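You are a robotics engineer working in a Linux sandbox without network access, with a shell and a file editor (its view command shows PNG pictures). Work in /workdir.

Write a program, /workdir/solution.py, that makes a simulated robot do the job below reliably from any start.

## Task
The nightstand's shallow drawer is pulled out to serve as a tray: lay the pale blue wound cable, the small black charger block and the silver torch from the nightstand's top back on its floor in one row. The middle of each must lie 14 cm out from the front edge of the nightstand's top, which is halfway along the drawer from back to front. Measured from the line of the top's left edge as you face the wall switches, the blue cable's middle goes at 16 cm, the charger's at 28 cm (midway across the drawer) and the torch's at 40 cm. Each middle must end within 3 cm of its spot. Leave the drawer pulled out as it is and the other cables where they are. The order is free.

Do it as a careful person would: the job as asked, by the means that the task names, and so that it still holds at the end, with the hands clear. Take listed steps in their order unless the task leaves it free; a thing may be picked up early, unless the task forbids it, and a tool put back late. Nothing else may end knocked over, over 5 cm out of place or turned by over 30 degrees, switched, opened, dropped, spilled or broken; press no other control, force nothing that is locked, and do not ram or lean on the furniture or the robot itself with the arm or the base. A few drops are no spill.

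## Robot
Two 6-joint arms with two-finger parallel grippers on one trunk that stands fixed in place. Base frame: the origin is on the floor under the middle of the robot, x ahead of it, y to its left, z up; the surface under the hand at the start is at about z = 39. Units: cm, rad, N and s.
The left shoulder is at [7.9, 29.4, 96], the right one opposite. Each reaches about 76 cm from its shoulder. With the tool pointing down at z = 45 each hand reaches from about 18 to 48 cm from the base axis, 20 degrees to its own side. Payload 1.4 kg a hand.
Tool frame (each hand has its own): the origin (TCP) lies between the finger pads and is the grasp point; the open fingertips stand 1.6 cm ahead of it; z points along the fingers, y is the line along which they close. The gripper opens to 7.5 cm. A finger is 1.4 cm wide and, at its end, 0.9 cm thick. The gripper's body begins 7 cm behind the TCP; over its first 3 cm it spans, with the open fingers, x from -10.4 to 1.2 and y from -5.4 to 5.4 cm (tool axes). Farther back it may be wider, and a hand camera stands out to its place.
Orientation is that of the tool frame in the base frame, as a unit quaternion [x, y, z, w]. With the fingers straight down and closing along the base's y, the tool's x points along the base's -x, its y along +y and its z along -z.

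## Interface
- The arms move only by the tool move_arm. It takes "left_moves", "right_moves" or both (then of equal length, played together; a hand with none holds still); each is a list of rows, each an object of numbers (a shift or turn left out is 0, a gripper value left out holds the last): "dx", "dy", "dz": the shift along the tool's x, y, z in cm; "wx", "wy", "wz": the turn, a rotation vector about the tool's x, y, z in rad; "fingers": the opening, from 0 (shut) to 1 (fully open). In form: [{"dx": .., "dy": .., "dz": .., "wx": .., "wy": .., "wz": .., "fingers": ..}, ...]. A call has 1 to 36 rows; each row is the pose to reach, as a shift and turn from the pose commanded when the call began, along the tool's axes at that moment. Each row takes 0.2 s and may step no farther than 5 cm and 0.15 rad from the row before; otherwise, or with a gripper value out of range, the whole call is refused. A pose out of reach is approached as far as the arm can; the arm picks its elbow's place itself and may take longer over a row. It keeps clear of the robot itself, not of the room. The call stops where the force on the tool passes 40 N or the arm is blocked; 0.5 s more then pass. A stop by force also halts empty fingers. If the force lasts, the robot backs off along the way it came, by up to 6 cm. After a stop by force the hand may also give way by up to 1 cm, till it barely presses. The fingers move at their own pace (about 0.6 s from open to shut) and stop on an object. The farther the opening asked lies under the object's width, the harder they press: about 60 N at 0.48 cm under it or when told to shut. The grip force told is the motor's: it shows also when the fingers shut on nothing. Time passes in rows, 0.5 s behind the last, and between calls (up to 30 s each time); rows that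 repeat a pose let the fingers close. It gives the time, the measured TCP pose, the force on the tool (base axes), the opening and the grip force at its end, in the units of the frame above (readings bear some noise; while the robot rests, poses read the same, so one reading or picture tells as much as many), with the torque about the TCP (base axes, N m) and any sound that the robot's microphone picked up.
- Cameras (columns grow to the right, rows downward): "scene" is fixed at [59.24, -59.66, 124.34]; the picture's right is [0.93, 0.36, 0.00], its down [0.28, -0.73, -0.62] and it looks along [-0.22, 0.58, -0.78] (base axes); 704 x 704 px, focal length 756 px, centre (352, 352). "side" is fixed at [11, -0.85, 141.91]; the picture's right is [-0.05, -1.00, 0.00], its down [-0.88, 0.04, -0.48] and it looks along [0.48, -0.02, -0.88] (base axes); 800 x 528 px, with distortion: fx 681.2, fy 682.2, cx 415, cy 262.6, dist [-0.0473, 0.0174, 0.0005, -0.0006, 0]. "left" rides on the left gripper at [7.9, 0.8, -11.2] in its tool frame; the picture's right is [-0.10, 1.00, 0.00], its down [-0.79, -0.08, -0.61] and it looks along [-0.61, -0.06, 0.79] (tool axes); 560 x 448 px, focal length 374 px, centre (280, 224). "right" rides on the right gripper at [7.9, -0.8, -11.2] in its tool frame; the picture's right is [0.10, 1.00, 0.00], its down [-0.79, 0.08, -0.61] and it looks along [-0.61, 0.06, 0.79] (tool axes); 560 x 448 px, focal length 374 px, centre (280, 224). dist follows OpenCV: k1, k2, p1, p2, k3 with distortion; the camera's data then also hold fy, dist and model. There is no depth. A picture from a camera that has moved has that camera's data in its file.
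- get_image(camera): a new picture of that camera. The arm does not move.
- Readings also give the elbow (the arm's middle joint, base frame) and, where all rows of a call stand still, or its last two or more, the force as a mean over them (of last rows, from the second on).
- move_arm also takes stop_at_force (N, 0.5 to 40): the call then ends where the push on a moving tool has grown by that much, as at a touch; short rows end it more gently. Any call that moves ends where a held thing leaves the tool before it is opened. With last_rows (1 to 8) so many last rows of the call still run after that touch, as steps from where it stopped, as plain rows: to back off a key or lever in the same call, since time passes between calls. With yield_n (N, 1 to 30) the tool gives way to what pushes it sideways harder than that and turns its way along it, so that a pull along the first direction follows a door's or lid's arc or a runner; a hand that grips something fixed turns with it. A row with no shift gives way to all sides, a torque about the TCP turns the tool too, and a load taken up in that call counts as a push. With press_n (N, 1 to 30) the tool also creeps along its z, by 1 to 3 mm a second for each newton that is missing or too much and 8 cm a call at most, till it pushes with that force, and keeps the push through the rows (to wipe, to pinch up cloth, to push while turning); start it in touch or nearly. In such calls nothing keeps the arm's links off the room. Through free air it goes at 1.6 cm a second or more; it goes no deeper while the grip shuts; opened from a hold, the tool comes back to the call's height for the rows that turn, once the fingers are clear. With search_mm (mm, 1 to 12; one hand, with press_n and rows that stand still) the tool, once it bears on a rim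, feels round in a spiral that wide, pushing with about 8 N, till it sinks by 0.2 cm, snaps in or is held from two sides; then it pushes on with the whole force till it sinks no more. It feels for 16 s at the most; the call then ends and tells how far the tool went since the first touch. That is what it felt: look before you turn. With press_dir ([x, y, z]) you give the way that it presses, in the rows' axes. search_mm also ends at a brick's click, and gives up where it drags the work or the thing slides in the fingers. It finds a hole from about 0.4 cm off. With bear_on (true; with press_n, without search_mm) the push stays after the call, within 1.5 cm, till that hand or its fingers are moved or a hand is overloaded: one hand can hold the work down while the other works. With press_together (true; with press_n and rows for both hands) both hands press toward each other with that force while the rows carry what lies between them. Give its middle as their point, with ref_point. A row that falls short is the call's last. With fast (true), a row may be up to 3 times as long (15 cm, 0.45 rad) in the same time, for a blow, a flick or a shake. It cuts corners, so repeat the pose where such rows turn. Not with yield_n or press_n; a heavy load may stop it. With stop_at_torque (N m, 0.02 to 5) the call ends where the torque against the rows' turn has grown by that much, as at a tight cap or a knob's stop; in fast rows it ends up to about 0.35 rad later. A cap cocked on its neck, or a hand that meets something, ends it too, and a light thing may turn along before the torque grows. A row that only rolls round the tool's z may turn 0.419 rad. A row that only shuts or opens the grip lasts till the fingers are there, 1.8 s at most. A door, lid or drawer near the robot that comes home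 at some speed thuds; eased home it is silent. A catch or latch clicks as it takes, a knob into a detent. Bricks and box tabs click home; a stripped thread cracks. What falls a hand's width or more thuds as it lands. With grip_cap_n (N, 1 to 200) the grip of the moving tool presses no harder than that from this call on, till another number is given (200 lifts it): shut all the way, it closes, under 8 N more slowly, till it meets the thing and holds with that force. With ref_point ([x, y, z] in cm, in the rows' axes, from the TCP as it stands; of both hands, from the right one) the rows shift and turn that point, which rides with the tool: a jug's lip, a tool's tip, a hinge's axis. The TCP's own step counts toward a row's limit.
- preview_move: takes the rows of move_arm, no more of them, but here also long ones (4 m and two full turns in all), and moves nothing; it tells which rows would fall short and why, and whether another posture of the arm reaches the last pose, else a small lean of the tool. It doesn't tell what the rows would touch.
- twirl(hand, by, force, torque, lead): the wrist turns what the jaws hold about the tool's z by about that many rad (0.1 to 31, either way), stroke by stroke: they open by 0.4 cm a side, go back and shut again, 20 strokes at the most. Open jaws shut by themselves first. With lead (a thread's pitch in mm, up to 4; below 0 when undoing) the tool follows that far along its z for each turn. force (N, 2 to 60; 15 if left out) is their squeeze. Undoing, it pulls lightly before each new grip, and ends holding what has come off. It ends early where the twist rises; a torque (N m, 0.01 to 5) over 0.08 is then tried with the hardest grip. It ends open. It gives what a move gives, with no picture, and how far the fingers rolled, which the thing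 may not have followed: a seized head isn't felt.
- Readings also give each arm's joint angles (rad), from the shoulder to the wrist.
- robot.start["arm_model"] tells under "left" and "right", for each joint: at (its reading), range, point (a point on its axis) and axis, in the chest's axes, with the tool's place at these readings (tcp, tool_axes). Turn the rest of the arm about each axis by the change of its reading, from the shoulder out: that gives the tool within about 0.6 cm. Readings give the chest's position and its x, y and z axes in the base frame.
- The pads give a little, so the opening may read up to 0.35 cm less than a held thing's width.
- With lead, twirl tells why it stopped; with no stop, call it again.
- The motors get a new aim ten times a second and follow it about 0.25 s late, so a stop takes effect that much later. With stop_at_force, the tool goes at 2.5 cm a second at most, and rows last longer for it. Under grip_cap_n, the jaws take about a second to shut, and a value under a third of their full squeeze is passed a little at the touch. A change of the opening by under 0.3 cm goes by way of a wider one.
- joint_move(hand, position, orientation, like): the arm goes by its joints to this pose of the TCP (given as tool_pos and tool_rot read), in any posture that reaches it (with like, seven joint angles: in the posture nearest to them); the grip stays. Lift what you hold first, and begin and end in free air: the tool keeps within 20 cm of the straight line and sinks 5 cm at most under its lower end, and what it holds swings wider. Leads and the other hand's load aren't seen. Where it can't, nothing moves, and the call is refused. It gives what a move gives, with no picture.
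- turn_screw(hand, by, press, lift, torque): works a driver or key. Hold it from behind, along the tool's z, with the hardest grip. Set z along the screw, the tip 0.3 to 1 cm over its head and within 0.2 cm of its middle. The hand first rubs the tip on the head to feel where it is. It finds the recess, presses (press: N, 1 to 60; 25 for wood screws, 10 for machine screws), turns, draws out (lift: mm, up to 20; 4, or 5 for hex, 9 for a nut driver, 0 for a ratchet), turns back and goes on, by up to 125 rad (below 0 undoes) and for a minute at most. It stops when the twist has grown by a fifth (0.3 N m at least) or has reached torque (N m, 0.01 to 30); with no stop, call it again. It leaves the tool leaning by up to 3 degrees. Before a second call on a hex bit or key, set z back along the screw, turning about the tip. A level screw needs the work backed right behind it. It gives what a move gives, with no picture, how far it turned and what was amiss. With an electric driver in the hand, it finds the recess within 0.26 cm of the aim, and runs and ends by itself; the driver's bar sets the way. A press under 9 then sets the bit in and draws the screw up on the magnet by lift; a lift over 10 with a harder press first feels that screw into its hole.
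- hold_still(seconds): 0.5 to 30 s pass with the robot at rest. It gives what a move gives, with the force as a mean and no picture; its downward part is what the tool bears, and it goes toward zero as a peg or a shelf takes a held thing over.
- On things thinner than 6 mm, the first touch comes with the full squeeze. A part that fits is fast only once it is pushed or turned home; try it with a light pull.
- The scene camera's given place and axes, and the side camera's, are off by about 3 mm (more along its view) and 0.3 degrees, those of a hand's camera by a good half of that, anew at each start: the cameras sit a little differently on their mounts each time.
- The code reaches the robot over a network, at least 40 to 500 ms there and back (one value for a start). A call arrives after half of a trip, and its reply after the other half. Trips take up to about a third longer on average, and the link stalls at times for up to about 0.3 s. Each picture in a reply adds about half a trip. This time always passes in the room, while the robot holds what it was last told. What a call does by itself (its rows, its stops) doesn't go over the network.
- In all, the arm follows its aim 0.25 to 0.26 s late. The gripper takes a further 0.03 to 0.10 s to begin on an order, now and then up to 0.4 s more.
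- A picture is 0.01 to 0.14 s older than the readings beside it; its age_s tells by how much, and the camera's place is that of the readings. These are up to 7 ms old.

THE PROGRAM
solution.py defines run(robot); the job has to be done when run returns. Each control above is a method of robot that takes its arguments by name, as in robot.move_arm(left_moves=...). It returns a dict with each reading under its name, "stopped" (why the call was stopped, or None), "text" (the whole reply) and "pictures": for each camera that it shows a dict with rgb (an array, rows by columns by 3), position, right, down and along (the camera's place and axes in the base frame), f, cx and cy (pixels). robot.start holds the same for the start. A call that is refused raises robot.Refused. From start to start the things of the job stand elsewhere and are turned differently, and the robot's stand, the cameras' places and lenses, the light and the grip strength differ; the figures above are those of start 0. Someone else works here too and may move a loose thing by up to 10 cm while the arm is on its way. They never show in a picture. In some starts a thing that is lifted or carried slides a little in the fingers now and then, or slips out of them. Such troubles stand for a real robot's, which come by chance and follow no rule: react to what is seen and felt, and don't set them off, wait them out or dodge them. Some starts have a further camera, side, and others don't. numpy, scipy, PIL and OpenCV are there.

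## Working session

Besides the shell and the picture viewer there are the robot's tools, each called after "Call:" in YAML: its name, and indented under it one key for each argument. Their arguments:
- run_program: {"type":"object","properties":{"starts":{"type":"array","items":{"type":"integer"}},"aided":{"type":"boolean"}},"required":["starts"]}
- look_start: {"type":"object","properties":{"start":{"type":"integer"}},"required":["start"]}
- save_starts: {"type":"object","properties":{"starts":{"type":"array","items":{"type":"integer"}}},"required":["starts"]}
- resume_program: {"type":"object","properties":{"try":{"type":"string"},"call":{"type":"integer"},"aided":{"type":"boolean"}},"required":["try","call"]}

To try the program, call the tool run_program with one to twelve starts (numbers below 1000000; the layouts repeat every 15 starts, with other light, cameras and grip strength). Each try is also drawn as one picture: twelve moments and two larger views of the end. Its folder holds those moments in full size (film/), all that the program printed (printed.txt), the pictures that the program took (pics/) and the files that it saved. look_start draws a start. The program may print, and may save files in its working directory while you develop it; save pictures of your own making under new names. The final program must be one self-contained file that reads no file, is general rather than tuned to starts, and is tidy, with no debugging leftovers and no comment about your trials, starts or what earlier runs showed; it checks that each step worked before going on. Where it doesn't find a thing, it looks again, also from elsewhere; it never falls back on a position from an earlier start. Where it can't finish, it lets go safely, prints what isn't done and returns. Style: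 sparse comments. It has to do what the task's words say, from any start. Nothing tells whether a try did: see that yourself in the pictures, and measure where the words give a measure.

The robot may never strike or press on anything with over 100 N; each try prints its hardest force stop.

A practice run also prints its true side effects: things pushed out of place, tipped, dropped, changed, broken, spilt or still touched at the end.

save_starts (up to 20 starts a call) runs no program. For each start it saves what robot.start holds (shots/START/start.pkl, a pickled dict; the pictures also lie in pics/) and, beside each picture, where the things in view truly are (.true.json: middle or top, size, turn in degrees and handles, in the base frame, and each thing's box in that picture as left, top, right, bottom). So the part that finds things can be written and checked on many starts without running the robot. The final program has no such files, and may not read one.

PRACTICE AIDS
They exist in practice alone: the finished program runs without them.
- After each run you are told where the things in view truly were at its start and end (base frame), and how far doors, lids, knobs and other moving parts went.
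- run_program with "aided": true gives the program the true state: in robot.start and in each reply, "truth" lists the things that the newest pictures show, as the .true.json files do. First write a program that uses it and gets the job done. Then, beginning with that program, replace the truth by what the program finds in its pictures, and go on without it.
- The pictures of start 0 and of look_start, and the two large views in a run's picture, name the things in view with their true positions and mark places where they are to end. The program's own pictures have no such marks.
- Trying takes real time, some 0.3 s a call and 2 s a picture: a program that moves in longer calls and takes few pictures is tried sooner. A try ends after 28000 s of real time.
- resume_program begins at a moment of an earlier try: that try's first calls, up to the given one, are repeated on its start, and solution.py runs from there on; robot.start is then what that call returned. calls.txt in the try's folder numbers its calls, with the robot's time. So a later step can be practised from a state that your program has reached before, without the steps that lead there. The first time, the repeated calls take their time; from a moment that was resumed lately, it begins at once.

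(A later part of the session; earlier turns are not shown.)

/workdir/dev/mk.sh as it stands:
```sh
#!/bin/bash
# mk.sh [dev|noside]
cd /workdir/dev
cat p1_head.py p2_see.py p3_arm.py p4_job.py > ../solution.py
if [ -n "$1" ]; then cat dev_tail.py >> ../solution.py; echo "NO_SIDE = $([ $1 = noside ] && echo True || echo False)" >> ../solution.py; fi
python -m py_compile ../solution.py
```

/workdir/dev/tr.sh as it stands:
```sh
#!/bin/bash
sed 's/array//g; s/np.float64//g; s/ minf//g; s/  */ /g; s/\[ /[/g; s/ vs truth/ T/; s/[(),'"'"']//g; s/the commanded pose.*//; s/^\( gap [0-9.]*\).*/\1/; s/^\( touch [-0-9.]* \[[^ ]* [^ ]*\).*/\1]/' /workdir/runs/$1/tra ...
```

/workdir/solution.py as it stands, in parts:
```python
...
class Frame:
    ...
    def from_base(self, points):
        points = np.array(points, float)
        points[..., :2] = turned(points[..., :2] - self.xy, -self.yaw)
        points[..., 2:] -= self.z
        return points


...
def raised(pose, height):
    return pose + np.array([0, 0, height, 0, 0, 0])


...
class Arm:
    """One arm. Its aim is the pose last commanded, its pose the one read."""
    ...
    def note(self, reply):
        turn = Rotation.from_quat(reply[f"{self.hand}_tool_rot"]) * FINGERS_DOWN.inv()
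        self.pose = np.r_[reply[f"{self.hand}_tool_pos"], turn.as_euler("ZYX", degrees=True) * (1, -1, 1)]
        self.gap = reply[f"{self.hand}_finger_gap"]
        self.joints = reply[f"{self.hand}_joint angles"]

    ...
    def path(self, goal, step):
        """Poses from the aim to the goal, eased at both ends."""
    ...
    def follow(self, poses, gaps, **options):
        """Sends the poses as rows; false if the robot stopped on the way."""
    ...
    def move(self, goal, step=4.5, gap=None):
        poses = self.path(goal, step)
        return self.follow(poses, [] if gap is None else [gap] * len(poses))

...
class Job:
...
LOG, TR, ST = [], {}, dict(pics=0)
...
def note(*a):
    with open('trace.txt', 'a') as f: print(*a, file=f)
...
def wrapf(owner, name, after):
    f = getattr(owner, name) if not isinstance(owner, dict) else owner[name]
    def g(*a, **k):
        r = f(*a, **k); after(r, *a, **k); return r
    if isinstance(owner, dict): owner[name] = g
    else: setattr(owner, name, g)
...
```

```bash
cd /workdir; dev/mk.sh; for s in 61210 61214 61212 50022; do dev/tr.sh 046_start$s; done
```

```text
#2 survey torch [69.5 -25.5]0 e0.6/0 cable [57.7 20.3]-12 e0.7/-2 charg [57.1 7.9]-3 e1.0/-3 D [38.0 0.1 39.0]
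 plan torch r [66.3 -25.6 54.2 0.5 44.  7. ] 6.6 [36.5 -5.6 41.2 50.5] 15 #3 sight [0.9 -0.7] 2 0.8 T [0.8 -0.2] 2; #4 sight [-0.2 0.1] 1 0.7 T [0.5 -0.1] 3; touch -0.96 [0.1 0.1]; gap 2.89; carry 2.89 z 54; carry 2.82 z 59; carry 2.82 z 61; carry 2.77 z 45; touch 0.79 [0.6 0.5]; gap 6.58;
#6 survey torch [39.7 -3.7]54 m7.5 e0.7/2 cable [57.6 20.4]-12 e0.8/-2 charg [57.1 8. ]-4 e1.1/-4 D [38.0 0.1 39.0]
 plan torch r [38.6 -5.3 41.  53.6 12.  0. ] 6.6 [37.  -12.1 41.  33.6] 8 #7 sight [1.  0.3] 2 -0.1 T [1.7 0.5] 3; #8 sight [0.7 0.2] 2 -0.4 T [2.4 0.7] 5; touch 0.05 [0. 0.1]; gap 2.93; carry 2.93 z 43;
 >> The right arm was stopped: stopped in row 5 right hand: the held thing left the tool;  carry 0.0 z 46; gap 6.63;
#10 survey torch [36.5 -8.7]39 m2.7 e0.5/0 cable [57.6 20.3]-12 e0.8/-2 charg [56.9 8. ]-3 e1.0/-3 D [38.0 0.1 39.0]
 plan torch r [34.2 -10.6 40.9 39.1 0.  0. ] 6.6 [35.4 -12.5 40.9 29.1] 3 #11 sight [0.2 0.3] 5 0.1 T [0.7 0.5] 5; #12 sight [0.7 0.4] -1 -0.3 T [1.4 0.8] 4; touch -0.06 [0.1 0.2]; gap 2.88; carry 2.88 z 43; touch 0.38 [0.2 0.1]; gap 6.57;
#14 survey torch None cable [57.6 20.3]-12 e0.8/-2 charg [57. 7.9]-2 e0.9/-2 D [38.0 0.1 39.0]
#20 surveyT torch [38. -10.7]25 m0.3 e0.9/-0 cable [57.8 20.5]-16 e1.0/-6 charg [57. 7.8]2 e0.9/2 D [38.0 0.1 39.0]
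 plan cable l [56.6 21.2 54.3 -15.5 20.  4. ] 7.4 [36.8 12.3 41.3 44.5] 2
 plan charger l [55.4 7.8 54.  2.2 28.  0. ] 6.8 [37.1 2.3 41.  -57.8] 3 #21 sight [-0.6 -0.6] 5 -0.3 T [-0.4 0.4] -1; #22 sight [0.  -0.2] 0 -0.2 T [-0.4 0.1] -1; touch -0.81 [0.1 -0.]; gap 2.42; carry 2.39 z 56; carry 2.39 z 60;
 >> The left arm was stopped: stopped in row 10 left hand: the held thing left the tool;  carry 0.01 z 61; gap 7.44;
#24 survey torch None cable [49.6 13. ]89 m11.6 e0.7/-174 charg [56.9 7.9]-3 e0.9/-3 D [38.0 0.1 39.0]
#30 surveyT torch [38. -10.9]26 m0.2 e0.8/1 cable [49.7 13.3]92 m11.7 e1.0/-171 charg [57.2 7.8]1 e1.0/1 D [38.0 0.1 39.0]
 plan cable None
 plan charger l [55.5 7.8 54.  1.4 28.  0. ] 6.8 [36.9 2.2 41.  -48.6] 3 #31 sight [-0.1 -0.5] -1 -0.6 T [0.4 0.4] 0; #32 sight [-0.1 0. ] 2 -0.4 T [0.2 0.4] 2; touch -0.67 [0.3 -0.3]; gap 3.5; carry 3.5 z 56; carry 3.5 z 60; carry 3.5 z 60; carry 3.5 z 45; touch -0.45 [0. -0.1]; gap 6.82;
#34 survey torch [38.1 -11.1]25 m0.2 e0.6/0 cable [49.3 13.2]86 m11.3 e1.0/-177 charg [37.9 1.3]-48 m0.4 e1.0/1 D [38.0 0.1 39.0]
 plan cable l [48.9 13.8 41.6 -139.  -16.  8. ] 7.5 [37.8 13.7 41.6 -109. ] 49
 >> The left arm was stopped: stopped in row 7 left hand: the force on the tool passed its limit at 40 N the readings are from after the stop; 
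#36 survey torch None cable [49.6 12.9]92 m11.6 e0.6/-171 charg [37.4 1.3]-62 m0.7 e0.9/-13 D [38.0 0.1 39.0]
#42 surveyT torch [38. -11.]27 m0.1 e0.6/2 cable [49.7 13.3]91 m11.6 e1.0/-172 charg [37.7 1.2]-50 m0.3 e0.8/-1 D [38.0 0.1 39.0]
 plan cable None
#48 surveyT torch [38. -11.]26 m0.1 e0.6/1 cable [49.6 13.3]93 m11.6 e1.0/-170 charg [37.6 1.3]-50 m0.5 e0.9/-1 D [38.0 0.1 39.0]
 plan cable None
#54 surveyT torch [37.9 -11.1]26 m0.0 e0.5/1 cable [49.7 13.3]91 m11.7 e1.0/-172 charg [37.7 1.3]-52 m0.5 e0.9/-3 D [38.0 0.1 39.0]
 plan cable None
#60 surveyT torch [38. -11.]27 m0.1 e0.6/2 cable [49.7 13.2]92 m11.7 e0.9/-171 charg [37.7 1.3]-51 m0.4 e0.9/-2 D [38.0 0.1 39.0]
 >> Done: the torch lies 0.1 cm from its spot.
 >> Not done: the cable lies 11.7 cm from its spot.
 >> Done: the charger lies 0.4 cm from its spot.


#2 survey torch [67.2 -22.9]0 e0.6/0 cable [60.3 15.7]-86 e0.2/-3 charg [61.5 7. ]-3 e0.2/-3 D [43.0 0.0 39.0]
 plan torch r [64.3 -22.9 53.9 0.2 40.  0. ] 6.6 [41.  -6.6 40.9 60.2] 13 #3 sight None T None;
 >> The torch does not lie as the survey showed.
#5 survey torch [74.7 -25. ]-1 e0.4/0 cable [60.3 15.6]-86 e0.3/-3 charg [61.5 7. ]-3 e0.2/-3 D [43.0 0.0 39.0]
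 plan torch r [68.  -25.  54.1 -0.6 52.  7. ] 6.6 [60.1 -23.6 54.1 -0.6] 25 #6 sight [0.  -0.1] 3 0.9 T [-0.3 -0.4] 3; #7 sight [-0.2 0. ] 1 0.9 T [-0.5 -0.3] 4; touch -0.6 [-0.2 0.1]; gap 2.85; carry 2.85 z 54; touch -0.34 [0.6 -2.]; gap 6.56;
#9 survey torch [68. -26.6]-4 e0.4/1 cable [60.3 15.7]-87 e0.2/-4 charg [61.5 7.1]-3 e0.2/-3 D [43.0 0.0 39.0]
 plan torch r [65.  -26.3 53.9 -4.5 40.  0. ] 6.6 [40.8 -6.4 40.9 55.5] 13 #10 sight [1.  -0.1] 2 0.4 T [0.7 -0.3] 3; #11 sight [0.2 -0.1] 1 0.4 T [0.8 -0.4] 3; touch -0.08 [0.2 -0.1]; gap 2.91; carry 2.82 z 56; carry 0.0 z 61;
 >> The fingers got no firm hold of the torch. gap 6.62;
#13 survey torch [64.5 -26.7]-5 e0.5/2 cable [60.3 15.7]-86 e0.2/-3 charg [61.4 7.1]-2 e0.3/-2 D [43.0 0.0 39.0]
 plan torch r [61.5 -26.5 54.  -5.1 28.  0. ] 6.6 [40.8 -8.4 41.  54.9] 11 #14 sight [0.9 -0.4] 1 0.3 T [0.5 -0.2] 3; #15 sight [0.2 -0. ] 1 0.1 T [0.6 -0.2] 4; touch -0.2 [0.2 -0.]; gap 2.89; carry 2.89 z 55; carry 2.89 z 59; carry 2.89 z 61; carry 2.89 z 44; touch 0.02 [0.4 0.4]; gap 6.56;
#17 survey torch [43.1 -7. ]48 m5.0 e0.6/-2 cable [60.2 15.7]-87 e0.3/-4 charg [61.3 7. ]-2 e0.4/-2 D [43.1 0.0 39.0]
 plan torch r [41.1 -9.2 41.  48.4 12.  0. ] 6.6 [40.9 -13.1 41.  38.4] 8 #18 sight [1.7 0.4] 6 -0.2 T [1.2 0.8] 4; #19 sight [0.1 0.1] 1 -0.4 T [1.4 0.8] 5; touch -0.16 [-0. -0.2]; gap 2.93; carry 2.93 z 43; touch -0.18 [0.6 0.3]; gap 6.64;
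#21 survey torch [44.2 -10.7]36 m2.1 e0.6/0 cable [60.2 15.7]-86 e0.3/-3 charg [61.3 7. ]-3 e0.4/-3 D [43.1 0.0 39.0]
 plan cable l [60.  17.9 54.6 -58.9 24.  8. ] 7.5 [41.2 11.5 41.6 41.1] 14
 plan charger l [59.5 7.1 53.9 -2.5 40.  0. ] 6.0 [41.7 1.6 40.9 -62.5] 9 #22 sight [1.2 -1.4] 9 1.1 T [0.8 -1.4] 7; #23 sight [-0.2 0. ] 1 0.9 T [0.7 -1.4] 8; touch 0.93 [0.1 -0.2]; gap 3.51; carry 3.51 z 57; carry 3.51 z 60; carry 3.51 z 45; touch 1.01 [-0.1 -0.1]; gap 6.06;
#25 survey torch [44.2 -10.7]36 m2.1 e0.5/-0 cable [60.2 15.7]-86 e0.3/-3 charg [42.6 -0.2]-62 m0.2 e0.6/1 D [43.1 0.0 39.0]
 plan cable l [60.  17.9 54.6 -59.4 24.  8. ] 7.5 [41.2 11.5 41.6 40.6] 14 #26 sight [1.5 0.8] 1 0.3 T [1.4 0.5] -3; #27 sight [-0.1 -0.3] 4 0.3 T [1.4 0.3] 1; touch 0.16 [0. -0.1]; gap 3.54; carry 2.62 z 57;
 >> The fingers got no firm hold of the cable. touch 0.06 [-0.1 0.]; gap 7.51;
#29 survey torch [44.3 -10.8]36 m2.1 e0.5/-0 cable [59.7 15. ]-90 e0.3/-2 charg [42.6 -0.3]-63 m0.3 e0.6/0 D [43.1 0.0 39.0]
 plan cable l [59.7 17.  54.6 -72.3 24.  8. ] 7.5 [40.2 11.4 41.6 47.7] 17 #30 sight [1.1 0.9] 3 0.2 T [1.1 0.6] 0; #31 sight [-0.1 0. ] 5 0.3 T [1.  0.7] 5; touch 0.27 [-1.2 0.3]; gap 2.86; carry 2.79 z 57; carry 2.79 z 60; carry 2.74 z 61; carry 2.74 z 46; touch -0.15 [-0.1 0.1]; gap 7.49;
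#33 survey torch [44. -10.9]36 m1.9 e0.8/0 cable [42.6 12.8]17 m0.8 e0.5/-6 charg [42.6 -0.2]-62 m0.2 e0.6/1 D [43.1 0.0 39.0]
 >> Done: the torch lies 1.9 cm from its spot.
 >> Done: the cable lies 0.8 cm from its spot.
 >> Done: the charger lies 0.2 cm from its spot.


#2 survey torch [67.3 -17.7]0 e0.7/0 cable [58.5 21.7]81 e0.6/-4 charg [56.7 11.7]-3 e0.3/-3 D [38.0 5.0 39.0]
 plan torch r [64.4 -17.7 53.9 0.4 44.  0. ] 6.6 [35.5 -1.8 40.9 60.4] 14 #3 sight [-0.6 0.5] -1 -0.8 T [-0.9 -0.1] -1; #4 sight [0.4 0.3] 0 -0.9 T [-0.6 0.2] -1; touch -0.88 [0.2 0.2]; gap 2.93; carry 2.93 z 54; carry 2.93 z 59; carry 2.93 z 61; carry 2.93 z 44; touch -0.5 [0.5 0.4]; gap 6.62;
#6 survey torch [37.3 1.8]62 m9.1 e0.5/2 cable [58.4 21.7]81 e0.6/-4 charg [56.7 11.7]-3 e0.3/-3 D [38.0 5.0 39.0]
 plan torch r [36.  -0.8 41.  62.1 16.  0. ] 6.6 [36.2 -7.2 41.  42.1] 15 #7 sight [0.3 0.5] -2 -0.8 T [-0.  0.1] 0; #8 sight [0.3 0. ] 0 -0.8 T [0.2 0.2] 0; touch -0.25 [0.1 0.2]; gap 2.89; carry 2.89 z 43;
 >> The right arm was stopped: stopped in row 5 right hand: the held thing left the tool;  carry 0.03 z 46; gap 6.64;
#10 survey torch [34.7 -4.5]58 m4.0 e0.5/4 cable [58.5 21.8]81 e0.6/-4 charg [56.7 11.7]-4 e0.3/-4 D [38.0 5.0 39.0]
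 plan torch r [33.1 -6.9 40.9 57.7 4.  0. ] 6.6 [35.1 -8.6 40.9 27.7] 3 #11 sight [0.1 0.3] -2 -0.8 T [-0.1 -0.1] 1; #12 sight [0.4 0.1] 1 -0.9 T [0.3 -0. ] 2; touch -0.14 [0.2 0.2]; gap 2.89; carry 2.89 z 43; carry 2.89 z 46; touch -0.0 [0.3 0.1]; gap 6.58;
#14 survey torch [37.3 -7.2]30 m0.3 e0.8/3 cable [58.5 21.8]81 e0.5/-4 charg [56.7 11.7]-3 e0.3/-3 D [38.0 5.0 39.0]
 plan cable l [57.5 21.2 54.  53.7 36.  0. ] 7.5 [36.9 16.3 41.  53.7] 11
 plan charger l [55.2 11.8 54.  -3.3 24.  0. ] 6.8 [36.8 6.  41.  -53.3] 2 #15 sight [0.3 -0.4] -1 0.0 T [0.4 -0.7] -4; #16 sight [-0.1 -0.1] 1 0.1 T [0.2 -0.8] -4; touch 0.18 [0.4 -0.1]; gap 3.47; carry 3.47 z 57; carry 3.47 z 60; carry 3.47 z 60; carry 3.47 z 45; touch 0.14 [-0. -0.1]; gap 6.81;
#18 survey torch [37.3 -7.3]31 m0.4 e0.9/4 cable [58.5 21.7]82 e0.6/-3 charg [37.3 5.4]-55 m0.8 e0.3/-5 D [38.0 5.0 39.0]
 plan cable l [57.3 21.3 54.2 46.3 36.  4. ] 7.5 [36.9 16.4 41.2 46.3] 11 #19 sight [-0.2 0. ] -6 0.3 T [-0.7 -0.3] -8; #20 sight [0.2 -0. ] -4 0.1 T [-0.5 -0.3] -12; touch -0.05 [0.5 -0.2]; gap 2.71; carry 2.71 z 57; carry 2.71 z 60; carry 2.7 z 61; carry 2.7 z 45; touch -0.13 [0.4 0.]; gap 7.47;
#22 survey torch [37.4 -7.2]31 m0.3 e0.8/4 cable [38.5 17.6]55 m1.1 e0.4/-5 charg [37.3 5.4]-55 m0.7 e0.3/-5 D [38.1 5.0 39.0]
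 >> Done: the torch lies 0.3 cm from its spot.
 >> Done: the cable lies 1.1 cm from its spot.
 >> Done: the charger lies 0.7 cm from its spot.


#2 survey torch [66.8 -16.7]1 e0.8/1 cable [58.2 22.7]82 e0.6/-3 charg [56.4 12.4]-1 e0.5/-1 D [38.0 5.1 39.0]
 plan torch r [64.  -16.8 53.9 0.9 44.  0. ] 6.6 [35.4 -1.2 40.9 60.9] 14 #3 sight [0.6 -0.6] -2 -0.5 T [-0.2 -0.2] -1; #4 sight [0.2 0.1] 0 -0.6 T [0.1 -0.2] -1; touch -0.88 [0.2 -0.]; gap 2.9; carry 2.9 z 54; carry 2.9 z 59; carry 2.9 z 61; carry 2.9 z 44; carry 2.9 z 43; touch -0.1 [0.5 0.5]; gap 6.59;
#6 survey torch [38. 2.4]62 m9.1 e0.4/1 cable [58.2 22.6]82 e0.5/-3 charg [56.3 12.4]3 e0.6/3 D [38.0 5.1 39.0]
 plan torch r [36.6 -0.2 41.  61.7 20.  0. ] 6.6 [35.3 -4.2 41.  -58.3] 15 #7 sight [-0.  -0.3] -1 -0.5 T [0.1 0.1] -1; #8 sight [0.5 -0.1] 0 -0.5 T [0.6 0. ] 0; touch -0.3 [0.1 0.1]; gap 2.93; carry 2.92 z 43;
 >> The right arm was stopped: stopped in row 14 right hand: the held thing left the tool;  carry 0.0 z 56;
 >> The fingers got no firm hold of the torch. gap 6.59;
#10 survey torch [35.2 -2.6]56 m4.7 e0.6/-1 cable [58.1 22.7]83 e0.6/-2 charg [56.3 12.4]-0 e0.6/-0 D [38.0 5.1 39.0]
 plan torch r [33.6 -5.  40.9 56.  4.  0. ] 6.6 [34.9 -7.9 40.9 26. ] 5 #11 sight [0.5 -0.5] -1 -0.2 T [0.5 0.1] -2; #12 sight [0.1 0.1] -1 -0.6 T [0.6 0.2] -3; touch -0.09 [-0. 0.1]; gap 2.93; carry 2.9 z 43; carry 2.89 z 46; touch 0.79 [0.7 0.4]; gap 6.59;
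#14 survey torch [37.7 -5.9]27 m0.8 e0.7/-2 cable [58.1 22.6]83 e0.6/-2 charg [56.4 12.4]-3 e0.5/-3 D [38.0 5.1 39.0]
 plan cable l [57.2 22.1 54.  55.5 32.  0. ] 7.5 [36.7 16.9 41.  55.5] 10
 plan charger l [54.9 12.4 54.  -2.7 20.  0. ] 6.8 [36.6 6.5 41.  -52.7] 2 #15 sight [1.2 -1. ] -2 -0.2 T [0.8 -0.6] -4; #16 sight [-0.  -0.1] 0 -0.2 T [0.8 -0.7] -4; touch 0.19 [-0.1 0.]; gap 3.44; carry 3.44 z 57; carry 3.44 z 60; carry 3.46 z 60; carry 3.46 z 45; touch 0.59 [0.2 -0.2]; gap 6.76;
#18 survey torch [37.7 -5.9]28 m0.8 e0.7/-1 cable [58.2 22.7]82 e0.6/-3 charg [38. 6.2]-39 m1.0 e0.7/10 D [38.0 5.1 39.0]
 plan cable l [57.2 22.2 54.  54.9 32.  0. ] 7.5 [36.7 16.9 41.  54.9] 10 #19 sight [-0.3 -0.6] -6 0.3 T [-0.2 -0.1] -9; #20 sight [-0.2 -0.2] 0 0.2 T [-0.4 -0.2] -9; touch 0.25 [0.1 -0.1]; gap 2.34;
 >> The left arm was stopped: stopped in row 4 left hand: the held thing left the tool;  carry 0.0 z 57;
 >> The fingers got no firm hold of the cable. gap 7.48;
#22 survey torch [37.8 -5.9]27 m0.8 e0.6/-2 cable [57. 23.7]69 e0.5/-3 charg [38. 6.2]-40 m1.0 e0.7/9 D [38.0 5.1 39.0]
 plan cable l [56.1 23.2 54.  50.9 20.  0. ] 7.5 [36.7 17.  41.  50.9] 7 #23 sight [0.  -0.7] -4 0.1 T [0.1 -0.1] -7; #24 sight [-0.3 -0.1] -1 0.2 T [-0.3 -0.2] -8; touch -0.06 [-0.1 0.]; gap 2.63; carry 2.63 z 56; carry 2.62 z 60; carry 2.58 z 61; carry 2.58 z 45; touch 0.06 [0.1 -0.]; gap 7.52;
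#26 survey torch [37.8 -5.9]27 m0.8 e0.6/-2 cable [37.8 17.6]62 m0.4 e0.6/-4 charg [38. 6.2]-35 m1.0 e0.7/14 D [38.0 5.1 39.0]
 >> Done: the torch lies 0.8 cm from its spot.
 >> Done: the cable lies 0.4 cm from its spot.
 >> Done: the charger lies 1.0 cm from its spot.
```

View /workdir/runs/046_start61210/film.png

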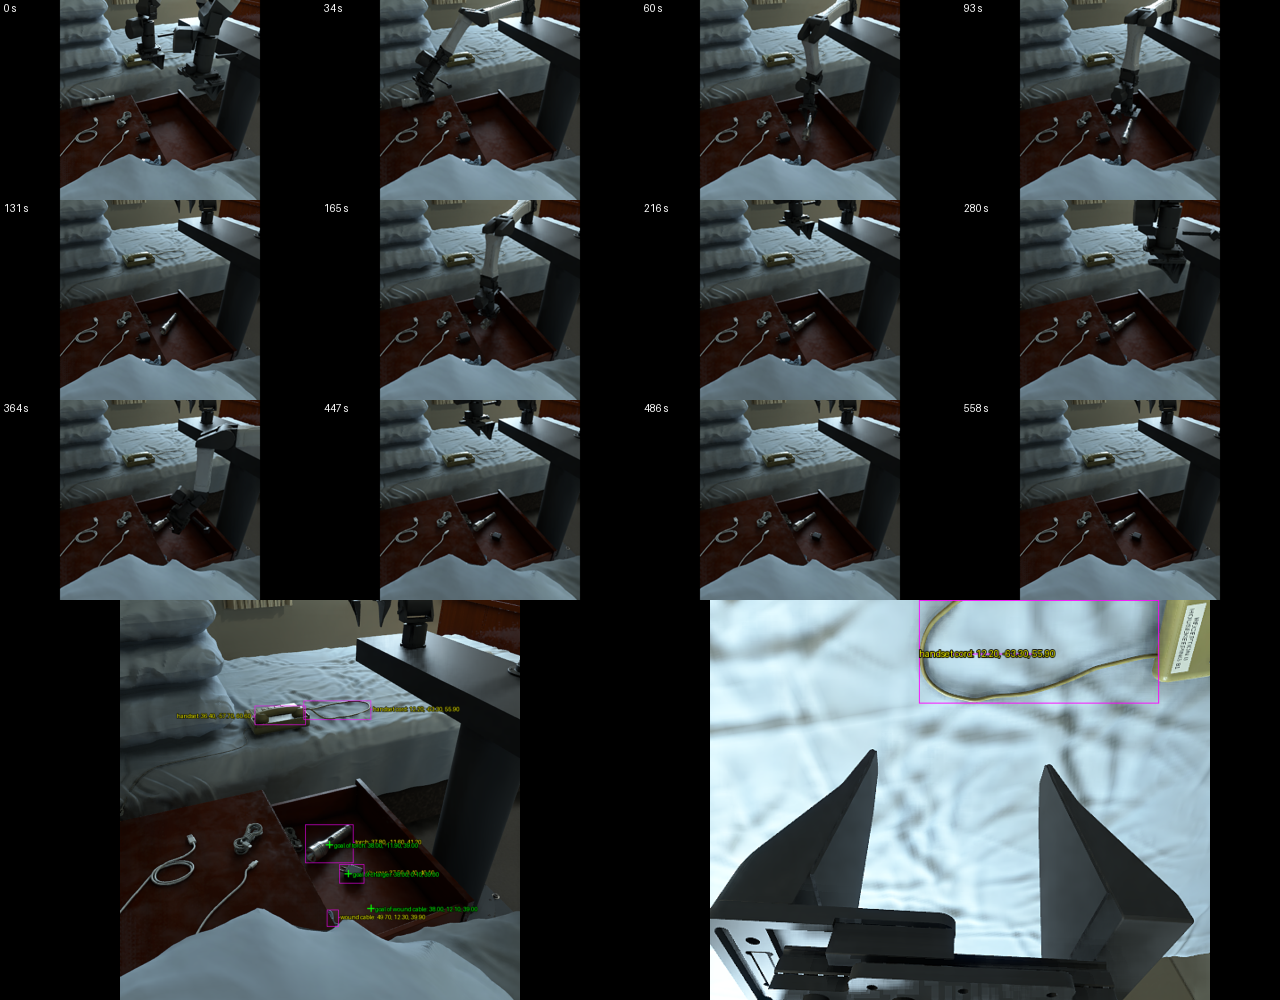

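```bash
cd /workdir/dev; mkdir -p old/v3; cp p?_*.py old/v3/; cat > exp8_tail.py <<'EOF'


# practice harness: lets each thing go once near the top's front edge
class Dropped(Exception): pass
DROP = dict(todo=set(DROPS), name=None)
_set_down, _transfer = Arm.set_down, Job.transfer
def set_down(self, goal):
    name, job = DROP['name'], DROP['job']
    if name in DROP['todo'] and self.aim[2] > 57 and goal[2] < 50:
        DROP['todo'].discard(name)
        rng = np.random.default_rng(int(abs(job.robot.start['right_tool_pos'][0] * 100 + job.stand.xy[0] * 1e4)) + len(name))
        at = rng.uniform(*DROPS[name])
        poses = self.path(raised(goal, self.aim[2] - goal[2]), 2.5)
        k = int(np.argmin(np.abs(job.stand.from_base(poses[:, :3])[:, 0] - at)))
        self.follow(poses, [0] * k + [5.5] * (len(poses) - k))
        note(f'  DROP {name} at {at:.1f}')
        raise Dropped
    return _set_down(self, goal)
def transfer(self, move):
    DROP.update(name=move.name, job=self)
    try: return _transfer(self, move)
    except Dropped:
        DROP['report'] = move.name
        return True
Arm.set_down, Job.transfer = set_down, transfer
def a_report(r, self, thorough):
    name = DROP.pop('report', None)
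    if name and name in TR:
        t = TR[name]; note('  LANDED', name, self.stand.from_base(t['centre']), t['yaw'], t.get('tilt'), t.get('foot_top_z'))
wrapf(Job, 'survey', a_report)
EOF
cat > mkdrop.sh <<'EOF'
#!/bin/bash
cd /workdir/dev; ./mk.sh dev; echo "DROPS = $1" >> ../solution.py; cat exp8_tail.py >> ../solution.py; python -m py_compile ../solution.py
EOF
chmod +x mkdrop.sh; ./mkdrop.sh 'dict(torch=(-8, 0), cable=(-2, 3), charger=(-2, 3))'; cat tdrop.py | head -40
```

```text
from tplan import *
from multiprocessing import Pool
def one(a):
    i,name,seed=a; rng=np.random.default_rng(seed)
    stand,other,P=scene(i)
    for n in ('torch','charger','cable'):
        if n==name: break
        P[n]=S.Frame(S.spot(stand,n),{'torch':30,'charger':-50}[n],39.)
    while 1:
        pl=S.Frame(stand.to_base([rng.uniform(-27,2),rng.uniform(-22,22)]),rng.uniform(-180,180),39.)
        pts=stand.from_base(pl.to_base(np.vstack(S.SHAPES[name])))
        m=other.copy()
        for n in P:
            if n!=name: m|=footprint(stand,n,P[n])
        if S.within(pts,(-28.2,4,-23.55,23.55)).all() and stand.from_base(pl.xy)[0]<0 and not (footprint(stand,name,pl)&m&~S.ON_TOP).any(): break
    P[name]=pl; out=[]; ok=solve(stand,other,P,name,out)
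    return i,name,stand.from_base(pl.xy),pl.yaw,ok,out,stand.xy
if __name__=='__main__':
    N=int(sys.argv[1]); jobs=[((0,1,2,4,6,9,14,4,14)[k%9],n,k) for n in sys.argv[2].split(',') for k in range(N)]
    with Pool(2) as p: R=p.map(one,jobs)
    pickle.dump(R,open('/tmp/drop.pkl','wb'))
    im=np.full((3*330,3*520,3),255,np.uint8)
    for i,name,xy,yaw,ok,out,sxy in R:
        r=list(S.SHAPES).index(name); c=int(round((sxy[0]-47)/5)); o=np.array([c*520+260,r*330+20])
        f=lambda p: tuple((o+np.array([-p[1],-p[0]])*10).astype(int).tolist())
        cv2.rectangle(im,f((0,23.5)),f((-28.2,-23.5)),(0,0,0),1); d=S.turned((1,0),yaw)*(3 if name=='torch' else 1.2)
        cv2.arrowedLine(im,f(xy-d),f(xy+d),(0,150,0) if ok else (255,0,0),2)
    lib.save('/tmp/a.png',im)
    for n in S.SHAPES: print(n,np.mean([r[4] for r in R if r[1]==n]))
```

Call:
run_program:
  starts: [61200,61201,61203,61204,61208,50023]
  aided: true

```text
start 61200: the program ran to its end; ended at 356 s after 216 calls; force stops 0; side effects: none; picture: runs/047_start61200/film.png
truly, at the start (base frame, cm): charger middle [51.7, 2.0, 53.1], turned -90.0 degrees; nightstand drawer top [33.0, -5.0, 39.0], turned -90.0 degrees; torch middle [64.0, -24.7, 54.2], turned 0.0 degrees; wound cable middle [53.5, 9.7, 52.9], turned -86.0 degrees; wound cable middle [55.4, -12.1, 53.4], turned -139.0 degrees; small plug middle [56.8, -4.6, 52.3], turned 123.0 degrees; wound cable middle [41.8, -22.9, 40.1], turned -90.0 degrees; wide plug middle [68.3, -18.2, 52.4], turned -171.0 degrees; nightstand drawer middle [35.0, -5.0, 41.9], slid to 30.0 (shut 0.0, open 30.0); handset middle [31.4, -62.7, 60.6], turned -90.0 degrees; telephone line middle [61.9, -52.9, 54.4]; nightstand drawer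 ring middle [15.8, -5.0, 43.5], turned to 0.0 degrees (shut 0.0, open 100.0)
truly, at the end (base frame, cm): charger middle [32.7, -5.2, 40.1], turned -35.0 degrees; nightstand drawer top [33.0, -5.0, 39.0], turned -90.0 degrees; torch middle [33.2, -16.9, 41.2], turned 21.0 degrees; wound cable middle [32.7, 7.0, 39.9], turned -78.0 degrees; handset cord middle [7.2, -68.3, 55.9]; star key middle [27.3, -68.4, 58.5], slid to -0.0 (shut 0.0, open 0.2); zero key middle [27.3, -70.6, 58.5], slid to -0.0 (shut 0.0, open 0.2); hash key middle [27.3, -72.8, 58.5], slid to -0.0 (shut 0.0, open 0.2); handset middle [31.4, -62.7, 60.6], turned -90.0 degrees; seven key middle [29.7, -68.4, 58.5], slid to -0.0 (shut 0.0, open 0.2); eight key middle [29.7, -70.6, 58.5], slid to -0.0 (shut 0.0, open 0.2); nine key middle [29.7, -72.8, 58.5], slid to -0.0 (shut 0.0, open 0.2); four key middle [32.1, -68.4, 58.5], slid to -0.0 (shut 0.0, open 0.2); five key middle [32.1, -70.6, 58.5], slid to -0.0 (shut 0.0, open 0.2); telephone middle [31.5, -67.5, 57.1], turned -90.0 degrees; six key middle [32.1, -72.8, 58.5], slid to -0.0 (shut 0.0, open 0.2)
truly, parts that move: nightstand drawer slides from 0 (shut) to 300 (open) mm: 300 at the start, 299.9 to 300 on the way, 299.9 at the end; nightstand drawer ring turns from 0 (shut) to 100 (open) degrees: 0 at the start, 0 to 0 on the way, 0 at the end; star key slides from 0 (shut) to 2 (open) mm: -0 at the start, -0 to -0 on the way, -0 at the end; zero key slides from 0 (shut) to 2 (open) mm: -0 at the start, -0 to -0 on the way, -0 at the end; hash key slides from 0 (shut) to 2 (open) mm: -0 at the start, -0 to -0 on the way, -0 at the end; seven key slides from 0 (shut) to 2 (open) mm: -0 at the start, -0 to -0 on the way, -0 at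 the end; eight key slides from 0 (shut) to 2 (open) mm: -0 at the start, -0 to -0 on the way, -0 at the end; nine key slides from 0 (shut) to 2 (open) mm: -0 at the start, -0 to -0 on the way, -0 at the end
Done: the torch lies 0.1 cm from its spot.
Done: the cable lies 0.5 cm from its spot.
Done: the charger lies 0.4 cm from its spot.

start 61201: the program ran to its end; ended at 941 s after 432 calls; force stops 0; side effects: torch was dropped, not set down; picture: runs/047_start61201/film.png
truly, at the start (base frame, cm): charger middle [51.7, 7.0, 53.1], turned -90.0 degrees; nightstand drawer top [33.0, 0.0, 39.0], turned -90.0 degrees; torch middle [63.4, -23.1, 54.2], turned 0.0 degrees; wound cable middle [50.1, 16.4, 52.9], turned 13.0 degrees; wound cable middle [55.4, -7.1, 53.4], turned -139.0 degrees; small plug middle [56.8, 0.4, 52.3], turned 123.0 degrees; wound cable middle [41.8, -17.9, 40.1], turned -90.0 degrees; nightstand drawer middle [35.0, 0.0, 41.9], slid to 30.0 (shut 0.0, open 30.0); wide plug middle [68.3, -13.2, 52.4], turned -171.0 degrees; nightstand drawer ring middle [15.8, 0.0, 43.5], turned to 0.0 degrees (shut 0.0, open 100.0)
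truly, at the end (base frame, cm): charger middle [33.2, 1.1, 40.1], turned -117.0 degrees; nightstand drawer top [33.0, 0.0, 39.0], turned -90.0 degrees; torch middle [22.1, -4.3, 41.2], turned 95.0 degrees; wound cable middle [47.8, 17.0, 39.9], turned 45.0 degrees; handset cord middle [7.2, -63.3, 55.9]; star key middle [27.3, -63.4, 58.5], slid to -0.0 (shut 0.0, open 0.2); zero key middle [27.3, -65.6, 58.5], slid to -0.0 (shut 0.0, open 0.2); hash key middle [27.3, -67.8, 58.5], slid to -0.0 (shut 0.0, open 0.2); seven key middle [29.7, -63.4, 58.5], slid to -0.0 (shut 0.0, open 0.2); eight key middle [29.7, -65.6, 58.5], slid to -0.0 (shut 0.0, open 0.2); handset middle [31.4, -57.7, 60.6], turned -90.0 degrees; four key middle [32.1, -63.4, 58.5], slid to -0.0 (shut 0.0, open 0.2); telephone middle [31.5, -62.5, 57.1], turned -90.0 degrees; one key middle [34.5, -63.4, 58.5], slid to -0.0 (shut 0.0, open 0.2)
truly, parts that move: nightstand drawer slides from 0 (shut) to 300 (open) mm: 300 at the start, 300 to 300 on the way, 300 at the end; nightstand drawer ring turns from 0 (shut) to 100 (open) degrees: 0 at the start, 0 to 0 on the way, 0 at the end; star key slides from 0 (shut) to 2 (open) mm: -0 at the start, -0 to -0 on the way, -0 at the end; zero key slides from 0 (shut) to 2 (open) mm: -0 at the start, -0 to -0 on the way, -0 at the end; seven key slides from 0 (shut) to 2 (open) mm: -0 at the start, -0 to -0 on the way, -0 at the end; eight key slides from 0 (shut) to 2 (open) mm: -0 at the start, -0 to -0 on the way, -0 at the end; four key slides from 0 (shut) to 2 (open) mm: -0 at the start, -0 to -0 on the way, -0 at the end; one key slides from 0 (shut) to 2 (open) mm: -0 at the start, -0 to -0 on the way, -0 at the end
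The torch does not lie as the survey showed.
The torch does not lie as the survey showed.
The torch does not lie as the survey showed.
The torch does not lie as the survey showed.
The torch does not lie as the survey showed.
The torch does not lie as the survey showed.
The torch does not lie as the survey showed.
The torch does not lie as the survey showed.
The torch does not lie as the survey showed.
The torch does not lie as the survey showed.
The torch does not lie as the survey showed.
Not done: the torch still lies on the top.
Not done: the cable was not found.
Done: the charger lies 1.4 cm from its spot.

start 61203: the program ran to its end; ended at 367 s after 217 calls; force stops 0; side effects: hank was pushed out of place; picture: runs/047_start61203/film.png
truly, at the start (base frame, cm): charger middle [51.7, 7.0, 53.1], turned -90.0 degrees; nightstand drawer top [33.0, 0.0, 39.0], turned -90.0 degrees; torch middle [69.7, -25.2, 54.2], turned 0.0 degrees; wound cable middle [50.9, 16.3, 52.9], turned 28.0 degrees; wound cable middle [55.4, -7.1, 53.4], turned -139.0 degrees; small plug middle [56.8, 0.4, 52.3], turned 123.0 degrees; nightstand drawer middle [35.0, 0.0, 41.9], slid to 30.0 (shut 0.0, open 30.0); wound cable middle [41.8, -17.9, 40.1], turned -90.0 degrees; wide plug middle [68.3, -13.2, 52.4], turned -171.0 degrees
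truly, at the end (base frame, cm): charger middle [33.0, 0.7, 40.1], turned -134.0 degrees; nightstand drawer top [33.0, 0.0, 39.0], turned -90.0 degrees; torch middle [32.9, -11.2, 41.0], turned -174.0 degrees; wound cable middle [32.7, 12.7, 39.9], turned 16.0 degrees; handset cord middle [7.2, -63.3, 55.9]; star key middle [27.3, -63.4, 58.5], slid to -0.0 (shut 0.0, open 0.2); zero key middle [27.3, -65.6, 58.5], slid to -0.0 (shut 0.0, open 0.2); hash key middle [27.3, -67.8, 58.5], slid to -0.0 (shut 0.0, open 0.2); seven key middle [29.7, -63.4, 58.5], slid to -0.0 (shut 0.0, open 0.2); handset middle [31.4, -57.7, 60.6], turned -90.0 degrees; eight key middle [29.7, -65.6, 58.5], slid to -0.0 (shut 0.0, open 0.2); nine key middle [29.7, -67.8, 58.5], slid to -0.0 (shut 0.0, open 0.2); four key middle [32.1, -63.4, 58.5], slid to -0.0 (shut 0.0, open 0.2); five key middle [32.1, -65.6, 58.5], slid to -0.0 (shut 0.0, open 0.2); six key middle [32.1, -67.8, 58.5], slid to -0.0 (shut 0.0, open 0.2); telephone middle [31.5, -62.5, 57.1], turned -90.0 degrees
truly, parts that move: nightstand drawer slides from 0 (shut) to 300 (open) mm: 300 at the start, 300 to 300 on the way, 300 at the end; star key slides from 0 (shut) to 2 (open) mm: -0 at the start, -0 to -0 on the way, -0 at the end; zero key slides from 0 (shut) to 2 (open) mm: -0 at the start, -0 to -0 on the way, -0 at the end; hash key slides from 0 (shut) to 2 (open) mm: -0 at the start, -0 to -0 on the way, -0 at the end; seven key slides from 0 (shut) to 2 (open) mm: -0 at the start, -0 to -0 on the way, -0 at the end; eight key slides from 0 (shut) to 2 (open) mm: -0 at the start, -0 to -0 on the way, -0 at the end; nine key slides from 0 (shut) to 2 (open) mm: -0 at the start, -0 to -0 on the way, -0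 at the end; four key slides from 0 (shut) to 2 (open) mm: -0 at the start, -0 to -0 on the way, -0 at the end
Done: the torch lies 0.2 cm from its spot.
Done: the cable lies 0.3 cm from its spot.
Done: the charger lies 0.3 cm from its spot.

start 61204: the program ran to its end; ended at 354 s after 243 calls; force stops 0; side effects: hank was pushed out of place; picture: runs/047_start61204/film.png
truly, at the start (base frame, cm): charger middle [56.7, 7.0, 53.1], turned -90.0 degrees; nightstand drawer top [38.0, 0.0, 39.0], turned -90.0 degrees; torch middle [65.3, -18.3, 54.2], turned 0.0 degrees; wound cable middle [58.0, 19.9, 52.9], turned 103.0 degrees; wound cable middle [60.4, -7.1, 53.4], turned -139.0 degrees; small plug middle [61.8, 0.3, 52.3], turned 123.0 degrees; nightstand drawer middle [40.0, 0.0, 41.9], slid to 30.0 (shut 0.0, open 30.0); wound cable middle [46.8, -17.9, 40.1], turned -90.0 degrees; wide plug middle [73.3, -13.2, 52.4], turned -171.0 degrees
truly, at the end (base frame, cm): charger middle [38.2, 0.2, 40.1], turned -150.0 degrees; nightstand drawer top [38.0, 0.0, 39.0], turned -90.0 degrees; torch middle [38.2, -11.5, 41.0], turned 177.0 degrees; wound cable middle [38.0, 12.7, 39.9], turned 171.0 degrees; handset cord middle [12.2, -63.3, 55.9]; star key middle [32.3, -63.4, 58.5], slid to -0.0 (shut 0.0, open 0.2); zero key middle [32.3, -65.6, 58.5], slid to -0.0 (shut 0.0, open 0.2); hash key middle [32.3, -67.8, 58.5], slid to -0.0 (shut 0.0, open 0.2); seven key middle [34.7, -63.4, 58.5], slid to -0.0 (shut 0.0, open 0.2); handset middle [36.4, -57.7, 60.6], turned -90.0 degrees; eight key middle [34.7, -65.6, 58.5], slid to -0.0 (shut 0.0, open 0.2); nine key middle [34.7, -67.8, 58.5], slid to -0.0 (shut 0.0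, open 0.2); four key middle [37.1, -63.4, 58.5], slid to -0.0 (shut 0.0, open 0.2); five key middle [37.1, -65.6, 58.5], slid to -0.0 (shut 0.0, open 0.2); six key middle [37.1, -67.8, 58.5], slid to -0.0 (shut 0.0, open 0.2); telephone middle [36.5, -62.5, 57.1], turned -90.0 degrees
truly, parts that move: nightstand drawer slides from 0 (shut) to 300 (open) mm: 300 at the start, 300 to 300 on the way, 300 at the end; star key slides from 0 (shut) to 2 (open) mm: -0 at the start, -0 to -0 on the way, -0 at the end; zero key slides from 0 (shut) to 2 (open) mm: -0 at the start, -0 to -0 on the way, -0 at the end; hash key slides from 0 (shut) to 2 (open) mm: -0 at the start, -0 to -0 on the way, -0 at the end; seven key slides from 0 (shut) to 2 (open) mm: -0 at the start, -0 to -0 on the way, -0 at the end; eight key slides from 0 (shut) to 2 (open) mm: -0 at the start, -0 to -0 on the way, -0 at the end; nine key slides from 0 (shut) to 2 (open) mm: -0 at the start, -0 to -0 on the way, -0 at the end; four key slides from 0 (shut) to 2 (open) mm: -0 at the start, -0 to -0 on the way, -0 at the end
The torch does not lie as the survey showed.
Done: the torch lies 0.7 cm from its spot.
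Done: the cable lies 0.6 cm from its spot.
Done: the charger lies 0.5 cm from its spot.

start 61208: the program ran to its end; ended at 454 s after 283 calls; force stops 0; side effects: none; picture: runs/047_start61208/film.png
truly, at the start (base frame, cm): charger middle [51.7, 12.0, 53.1], turned -90.0 degrees; nightstand drawer top [33.0, 5.0, 39.0], turned -90.0 degrees; torch middle [64.1, -16.0, 54.2], turned 0.0 degrees; wound cable middle [53.4, 22.2, 52.9], turned 125.0 degrees; small plug middle [56.8, 5.4, 52.3], turned 123.0 degrees; wound cable middle [55.4, -2.1, 53.4], turned -139.0 degrees; nightstand drawer middle [35.0, 5.0, 41.9], slid to 30.0 (shut 0.0, open 30.0); wound cable middle [41.8, -12.9, 40.1], turned -90.0 degrees; wide plug middle [68.3, -8.2, 52.4], turned -171.0 degrees
truly, at the end (base frame, cm): charger middle [33.2, 4.7, 40.1], turned -120.0 degrees; nightstand drawer top [33.0, 5.0, 39.0], turned -90.0 degrees; torch middle [33.1, -7.0, 40.6], turned -160.0 degrees; wound cable middle [32.2, 17.0, 39.9], turned -45.0 degrees; handset cord middle [7.2, -58.3, 55.9]; handset middle [31.4, -52.7, 60.6], turned -90.0 degrees; telephone middle [31.5, -57.5, 57.1], turned -90.0 degrees
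truly, parts that move: nightstand drawer slides from 0 (shut) to 300 (open) mm: 300 at the start, 299.8 to 300 on the way, 299.8 at the end; night light switch turns from -4 (shut) to 4 (open) degrees: -4.5 at the start, -4.5 to -4.5 on the way, -4.5 at the end; window bed lamp switch turns from -4 (shut) to 4 (open) degrees: -4.5 at the start, -4.5 to -4.5 on the way, -4.5 at the end; wall bed lamp switch turns from -4 (shut) to 4 (open) degrees: -4.5 at the start, -4.5 to -4.5 on the way, -4.5 at the end; room light switch turns from -4 (shut) to 4 (open) degrees: 4.5 at the start, 4.5 to 4.5 on the way, 4.5 at the end; do not disturb switch turns from -4 (shut) to 4 (open) degrees: -4.5 at the start, -4.5 to -4.5 on the way, -4.5 at the end; please clean switch turns from -4 (shut) to 4 (open) degrees: -4.5 at the start, -4.5 to -4.5 on the way, -4.5 at the end; hall light switch turns from -4 (shut) to 4 (open) degrees: 4.5 at the start, 4.5 to 4.5 on the way, 4.5 at the end
The torch does not lie as the survey showed.
Done: the torch lies 0.1 cm from its spot.
Done: the cable lies 0.9 cm from its spot.
Done: the charger lies 0.4 cm from its spot.

start 50023: the program ran to its end; ended at 449 s after 246 calls; force stops 0; side effects: hank was dropped, not set down; torch was dropped, not set down; picture: runs/047_start50023/film.png
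truly, at the start (base frame, cm): charger middle [56.7, 2.0, 53.1], turned -90.0 degrees; nightstand drawer top [38.0, -5.0, 39.0], turned -90.0 degrees; torch middle [69.0, -25.8, 54.2], turned 0.0 degrees; wound cable middle [55.1, 14.6, 52.9], turned -180.0 degrees; wound cable middle [60.4, -12.1, 53.4], turned -139.0 degrees; small plug middle [61.8, -4.7, 52.3], turned 123.0 degrees; nightstand drawer middle [40.0, -5.0, 41.9], slid to 30.0 (shut 0.0, open 30.0); nightstand drawer ring middle [20.8, -5.0, 43.5], turned to 0.0 degrees (shut 0.0, open 100.0); wound cable middle [46.8, -22.9, 40.1], turned -90.0 degrees; wide plug middle [73.3, -18.2, 52.4], turned -171.0 degrees; handset middle [36.4, -62.7, 60.6], turned -90.0 degrees
truly, at the end (base frame, cm): charger middle [38.0, -4.9, 40.1], turned -148.0 degrees; nightstand drawer top [38.0, -5.0, 39.0], turned -90.0 degrees; torch middle [30.7, 5.6, 40.5], turned 59.0 degrees; wound cable middle [39.5, 6.6, 39.9], turned 88.0 degrees; handset cord middle [12.2, -68.3, 55.9]; star key middle [32.3, -68.4, 58.5], slid to -0.0 (shut 0.0, open 0.2); zero key middle [32.3, -70.6, 58.5], slid to -0.0 (shut 0.0, open 0.2); hash key middle [32.3, -72.8, 58.5], slid to -0.0 (shut 0.0, open 0.2); handset middle [36.4, -62.7, 60.6], turned -90.0 degrees; seven key middle [34.7, -68.4, 58.5], slid to -0.0 (shut 0.0, open 0.2); eight key middle [34.7, -70.6, 58.5], slid to -0.0 (shut 0.0, open 0.2); nine key middle [34.7, -72.8, 58.5], slid to -0.0 (shut 0.0, open 0.2)
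truly, parts that move: nightstand drawer slides from 0 (shut) to 300 (open) mm: 300 at the start, 299.5 to 300 on the way, 299.5 at the end; nightstand drawer ring turns from 0 (shut) to 100 (open) degrees: 0 at the start, 0 to 0 on the way, 0 at the end; star key slides from 0 (shut) to 2 (open) mm: -0 at the start, -0 to -0 on the way, -0 at the end; zero key slides from 0 (shut) to 2 (open) mm: -0 at the start, -0 to -0 on the way, -0 at the end; hash key slides from 0 (shut) to 2 (open) mm: -0 at the start, -0 to -0 on the way, -0 at the end; seven key slides from 0 (shut) to 2 (open) mm: -0 at the start, -0 to -0 on the way, -0 at the end; eight key slides from 0 (shut) to 2 (open) mm: -0 at the start, -0 to -0 on the way, -0 at the end; nine key slides from 0 (shut) to 2 (open) mm: -0 at the start, -0 to -0 on the way, -0 at the end
Not done: the torch lies 24.0 cm from its spot.
Done: the cable lies 1.5 cm from its spot.
Done: the charger lies 0.4 cm from its spot.
```

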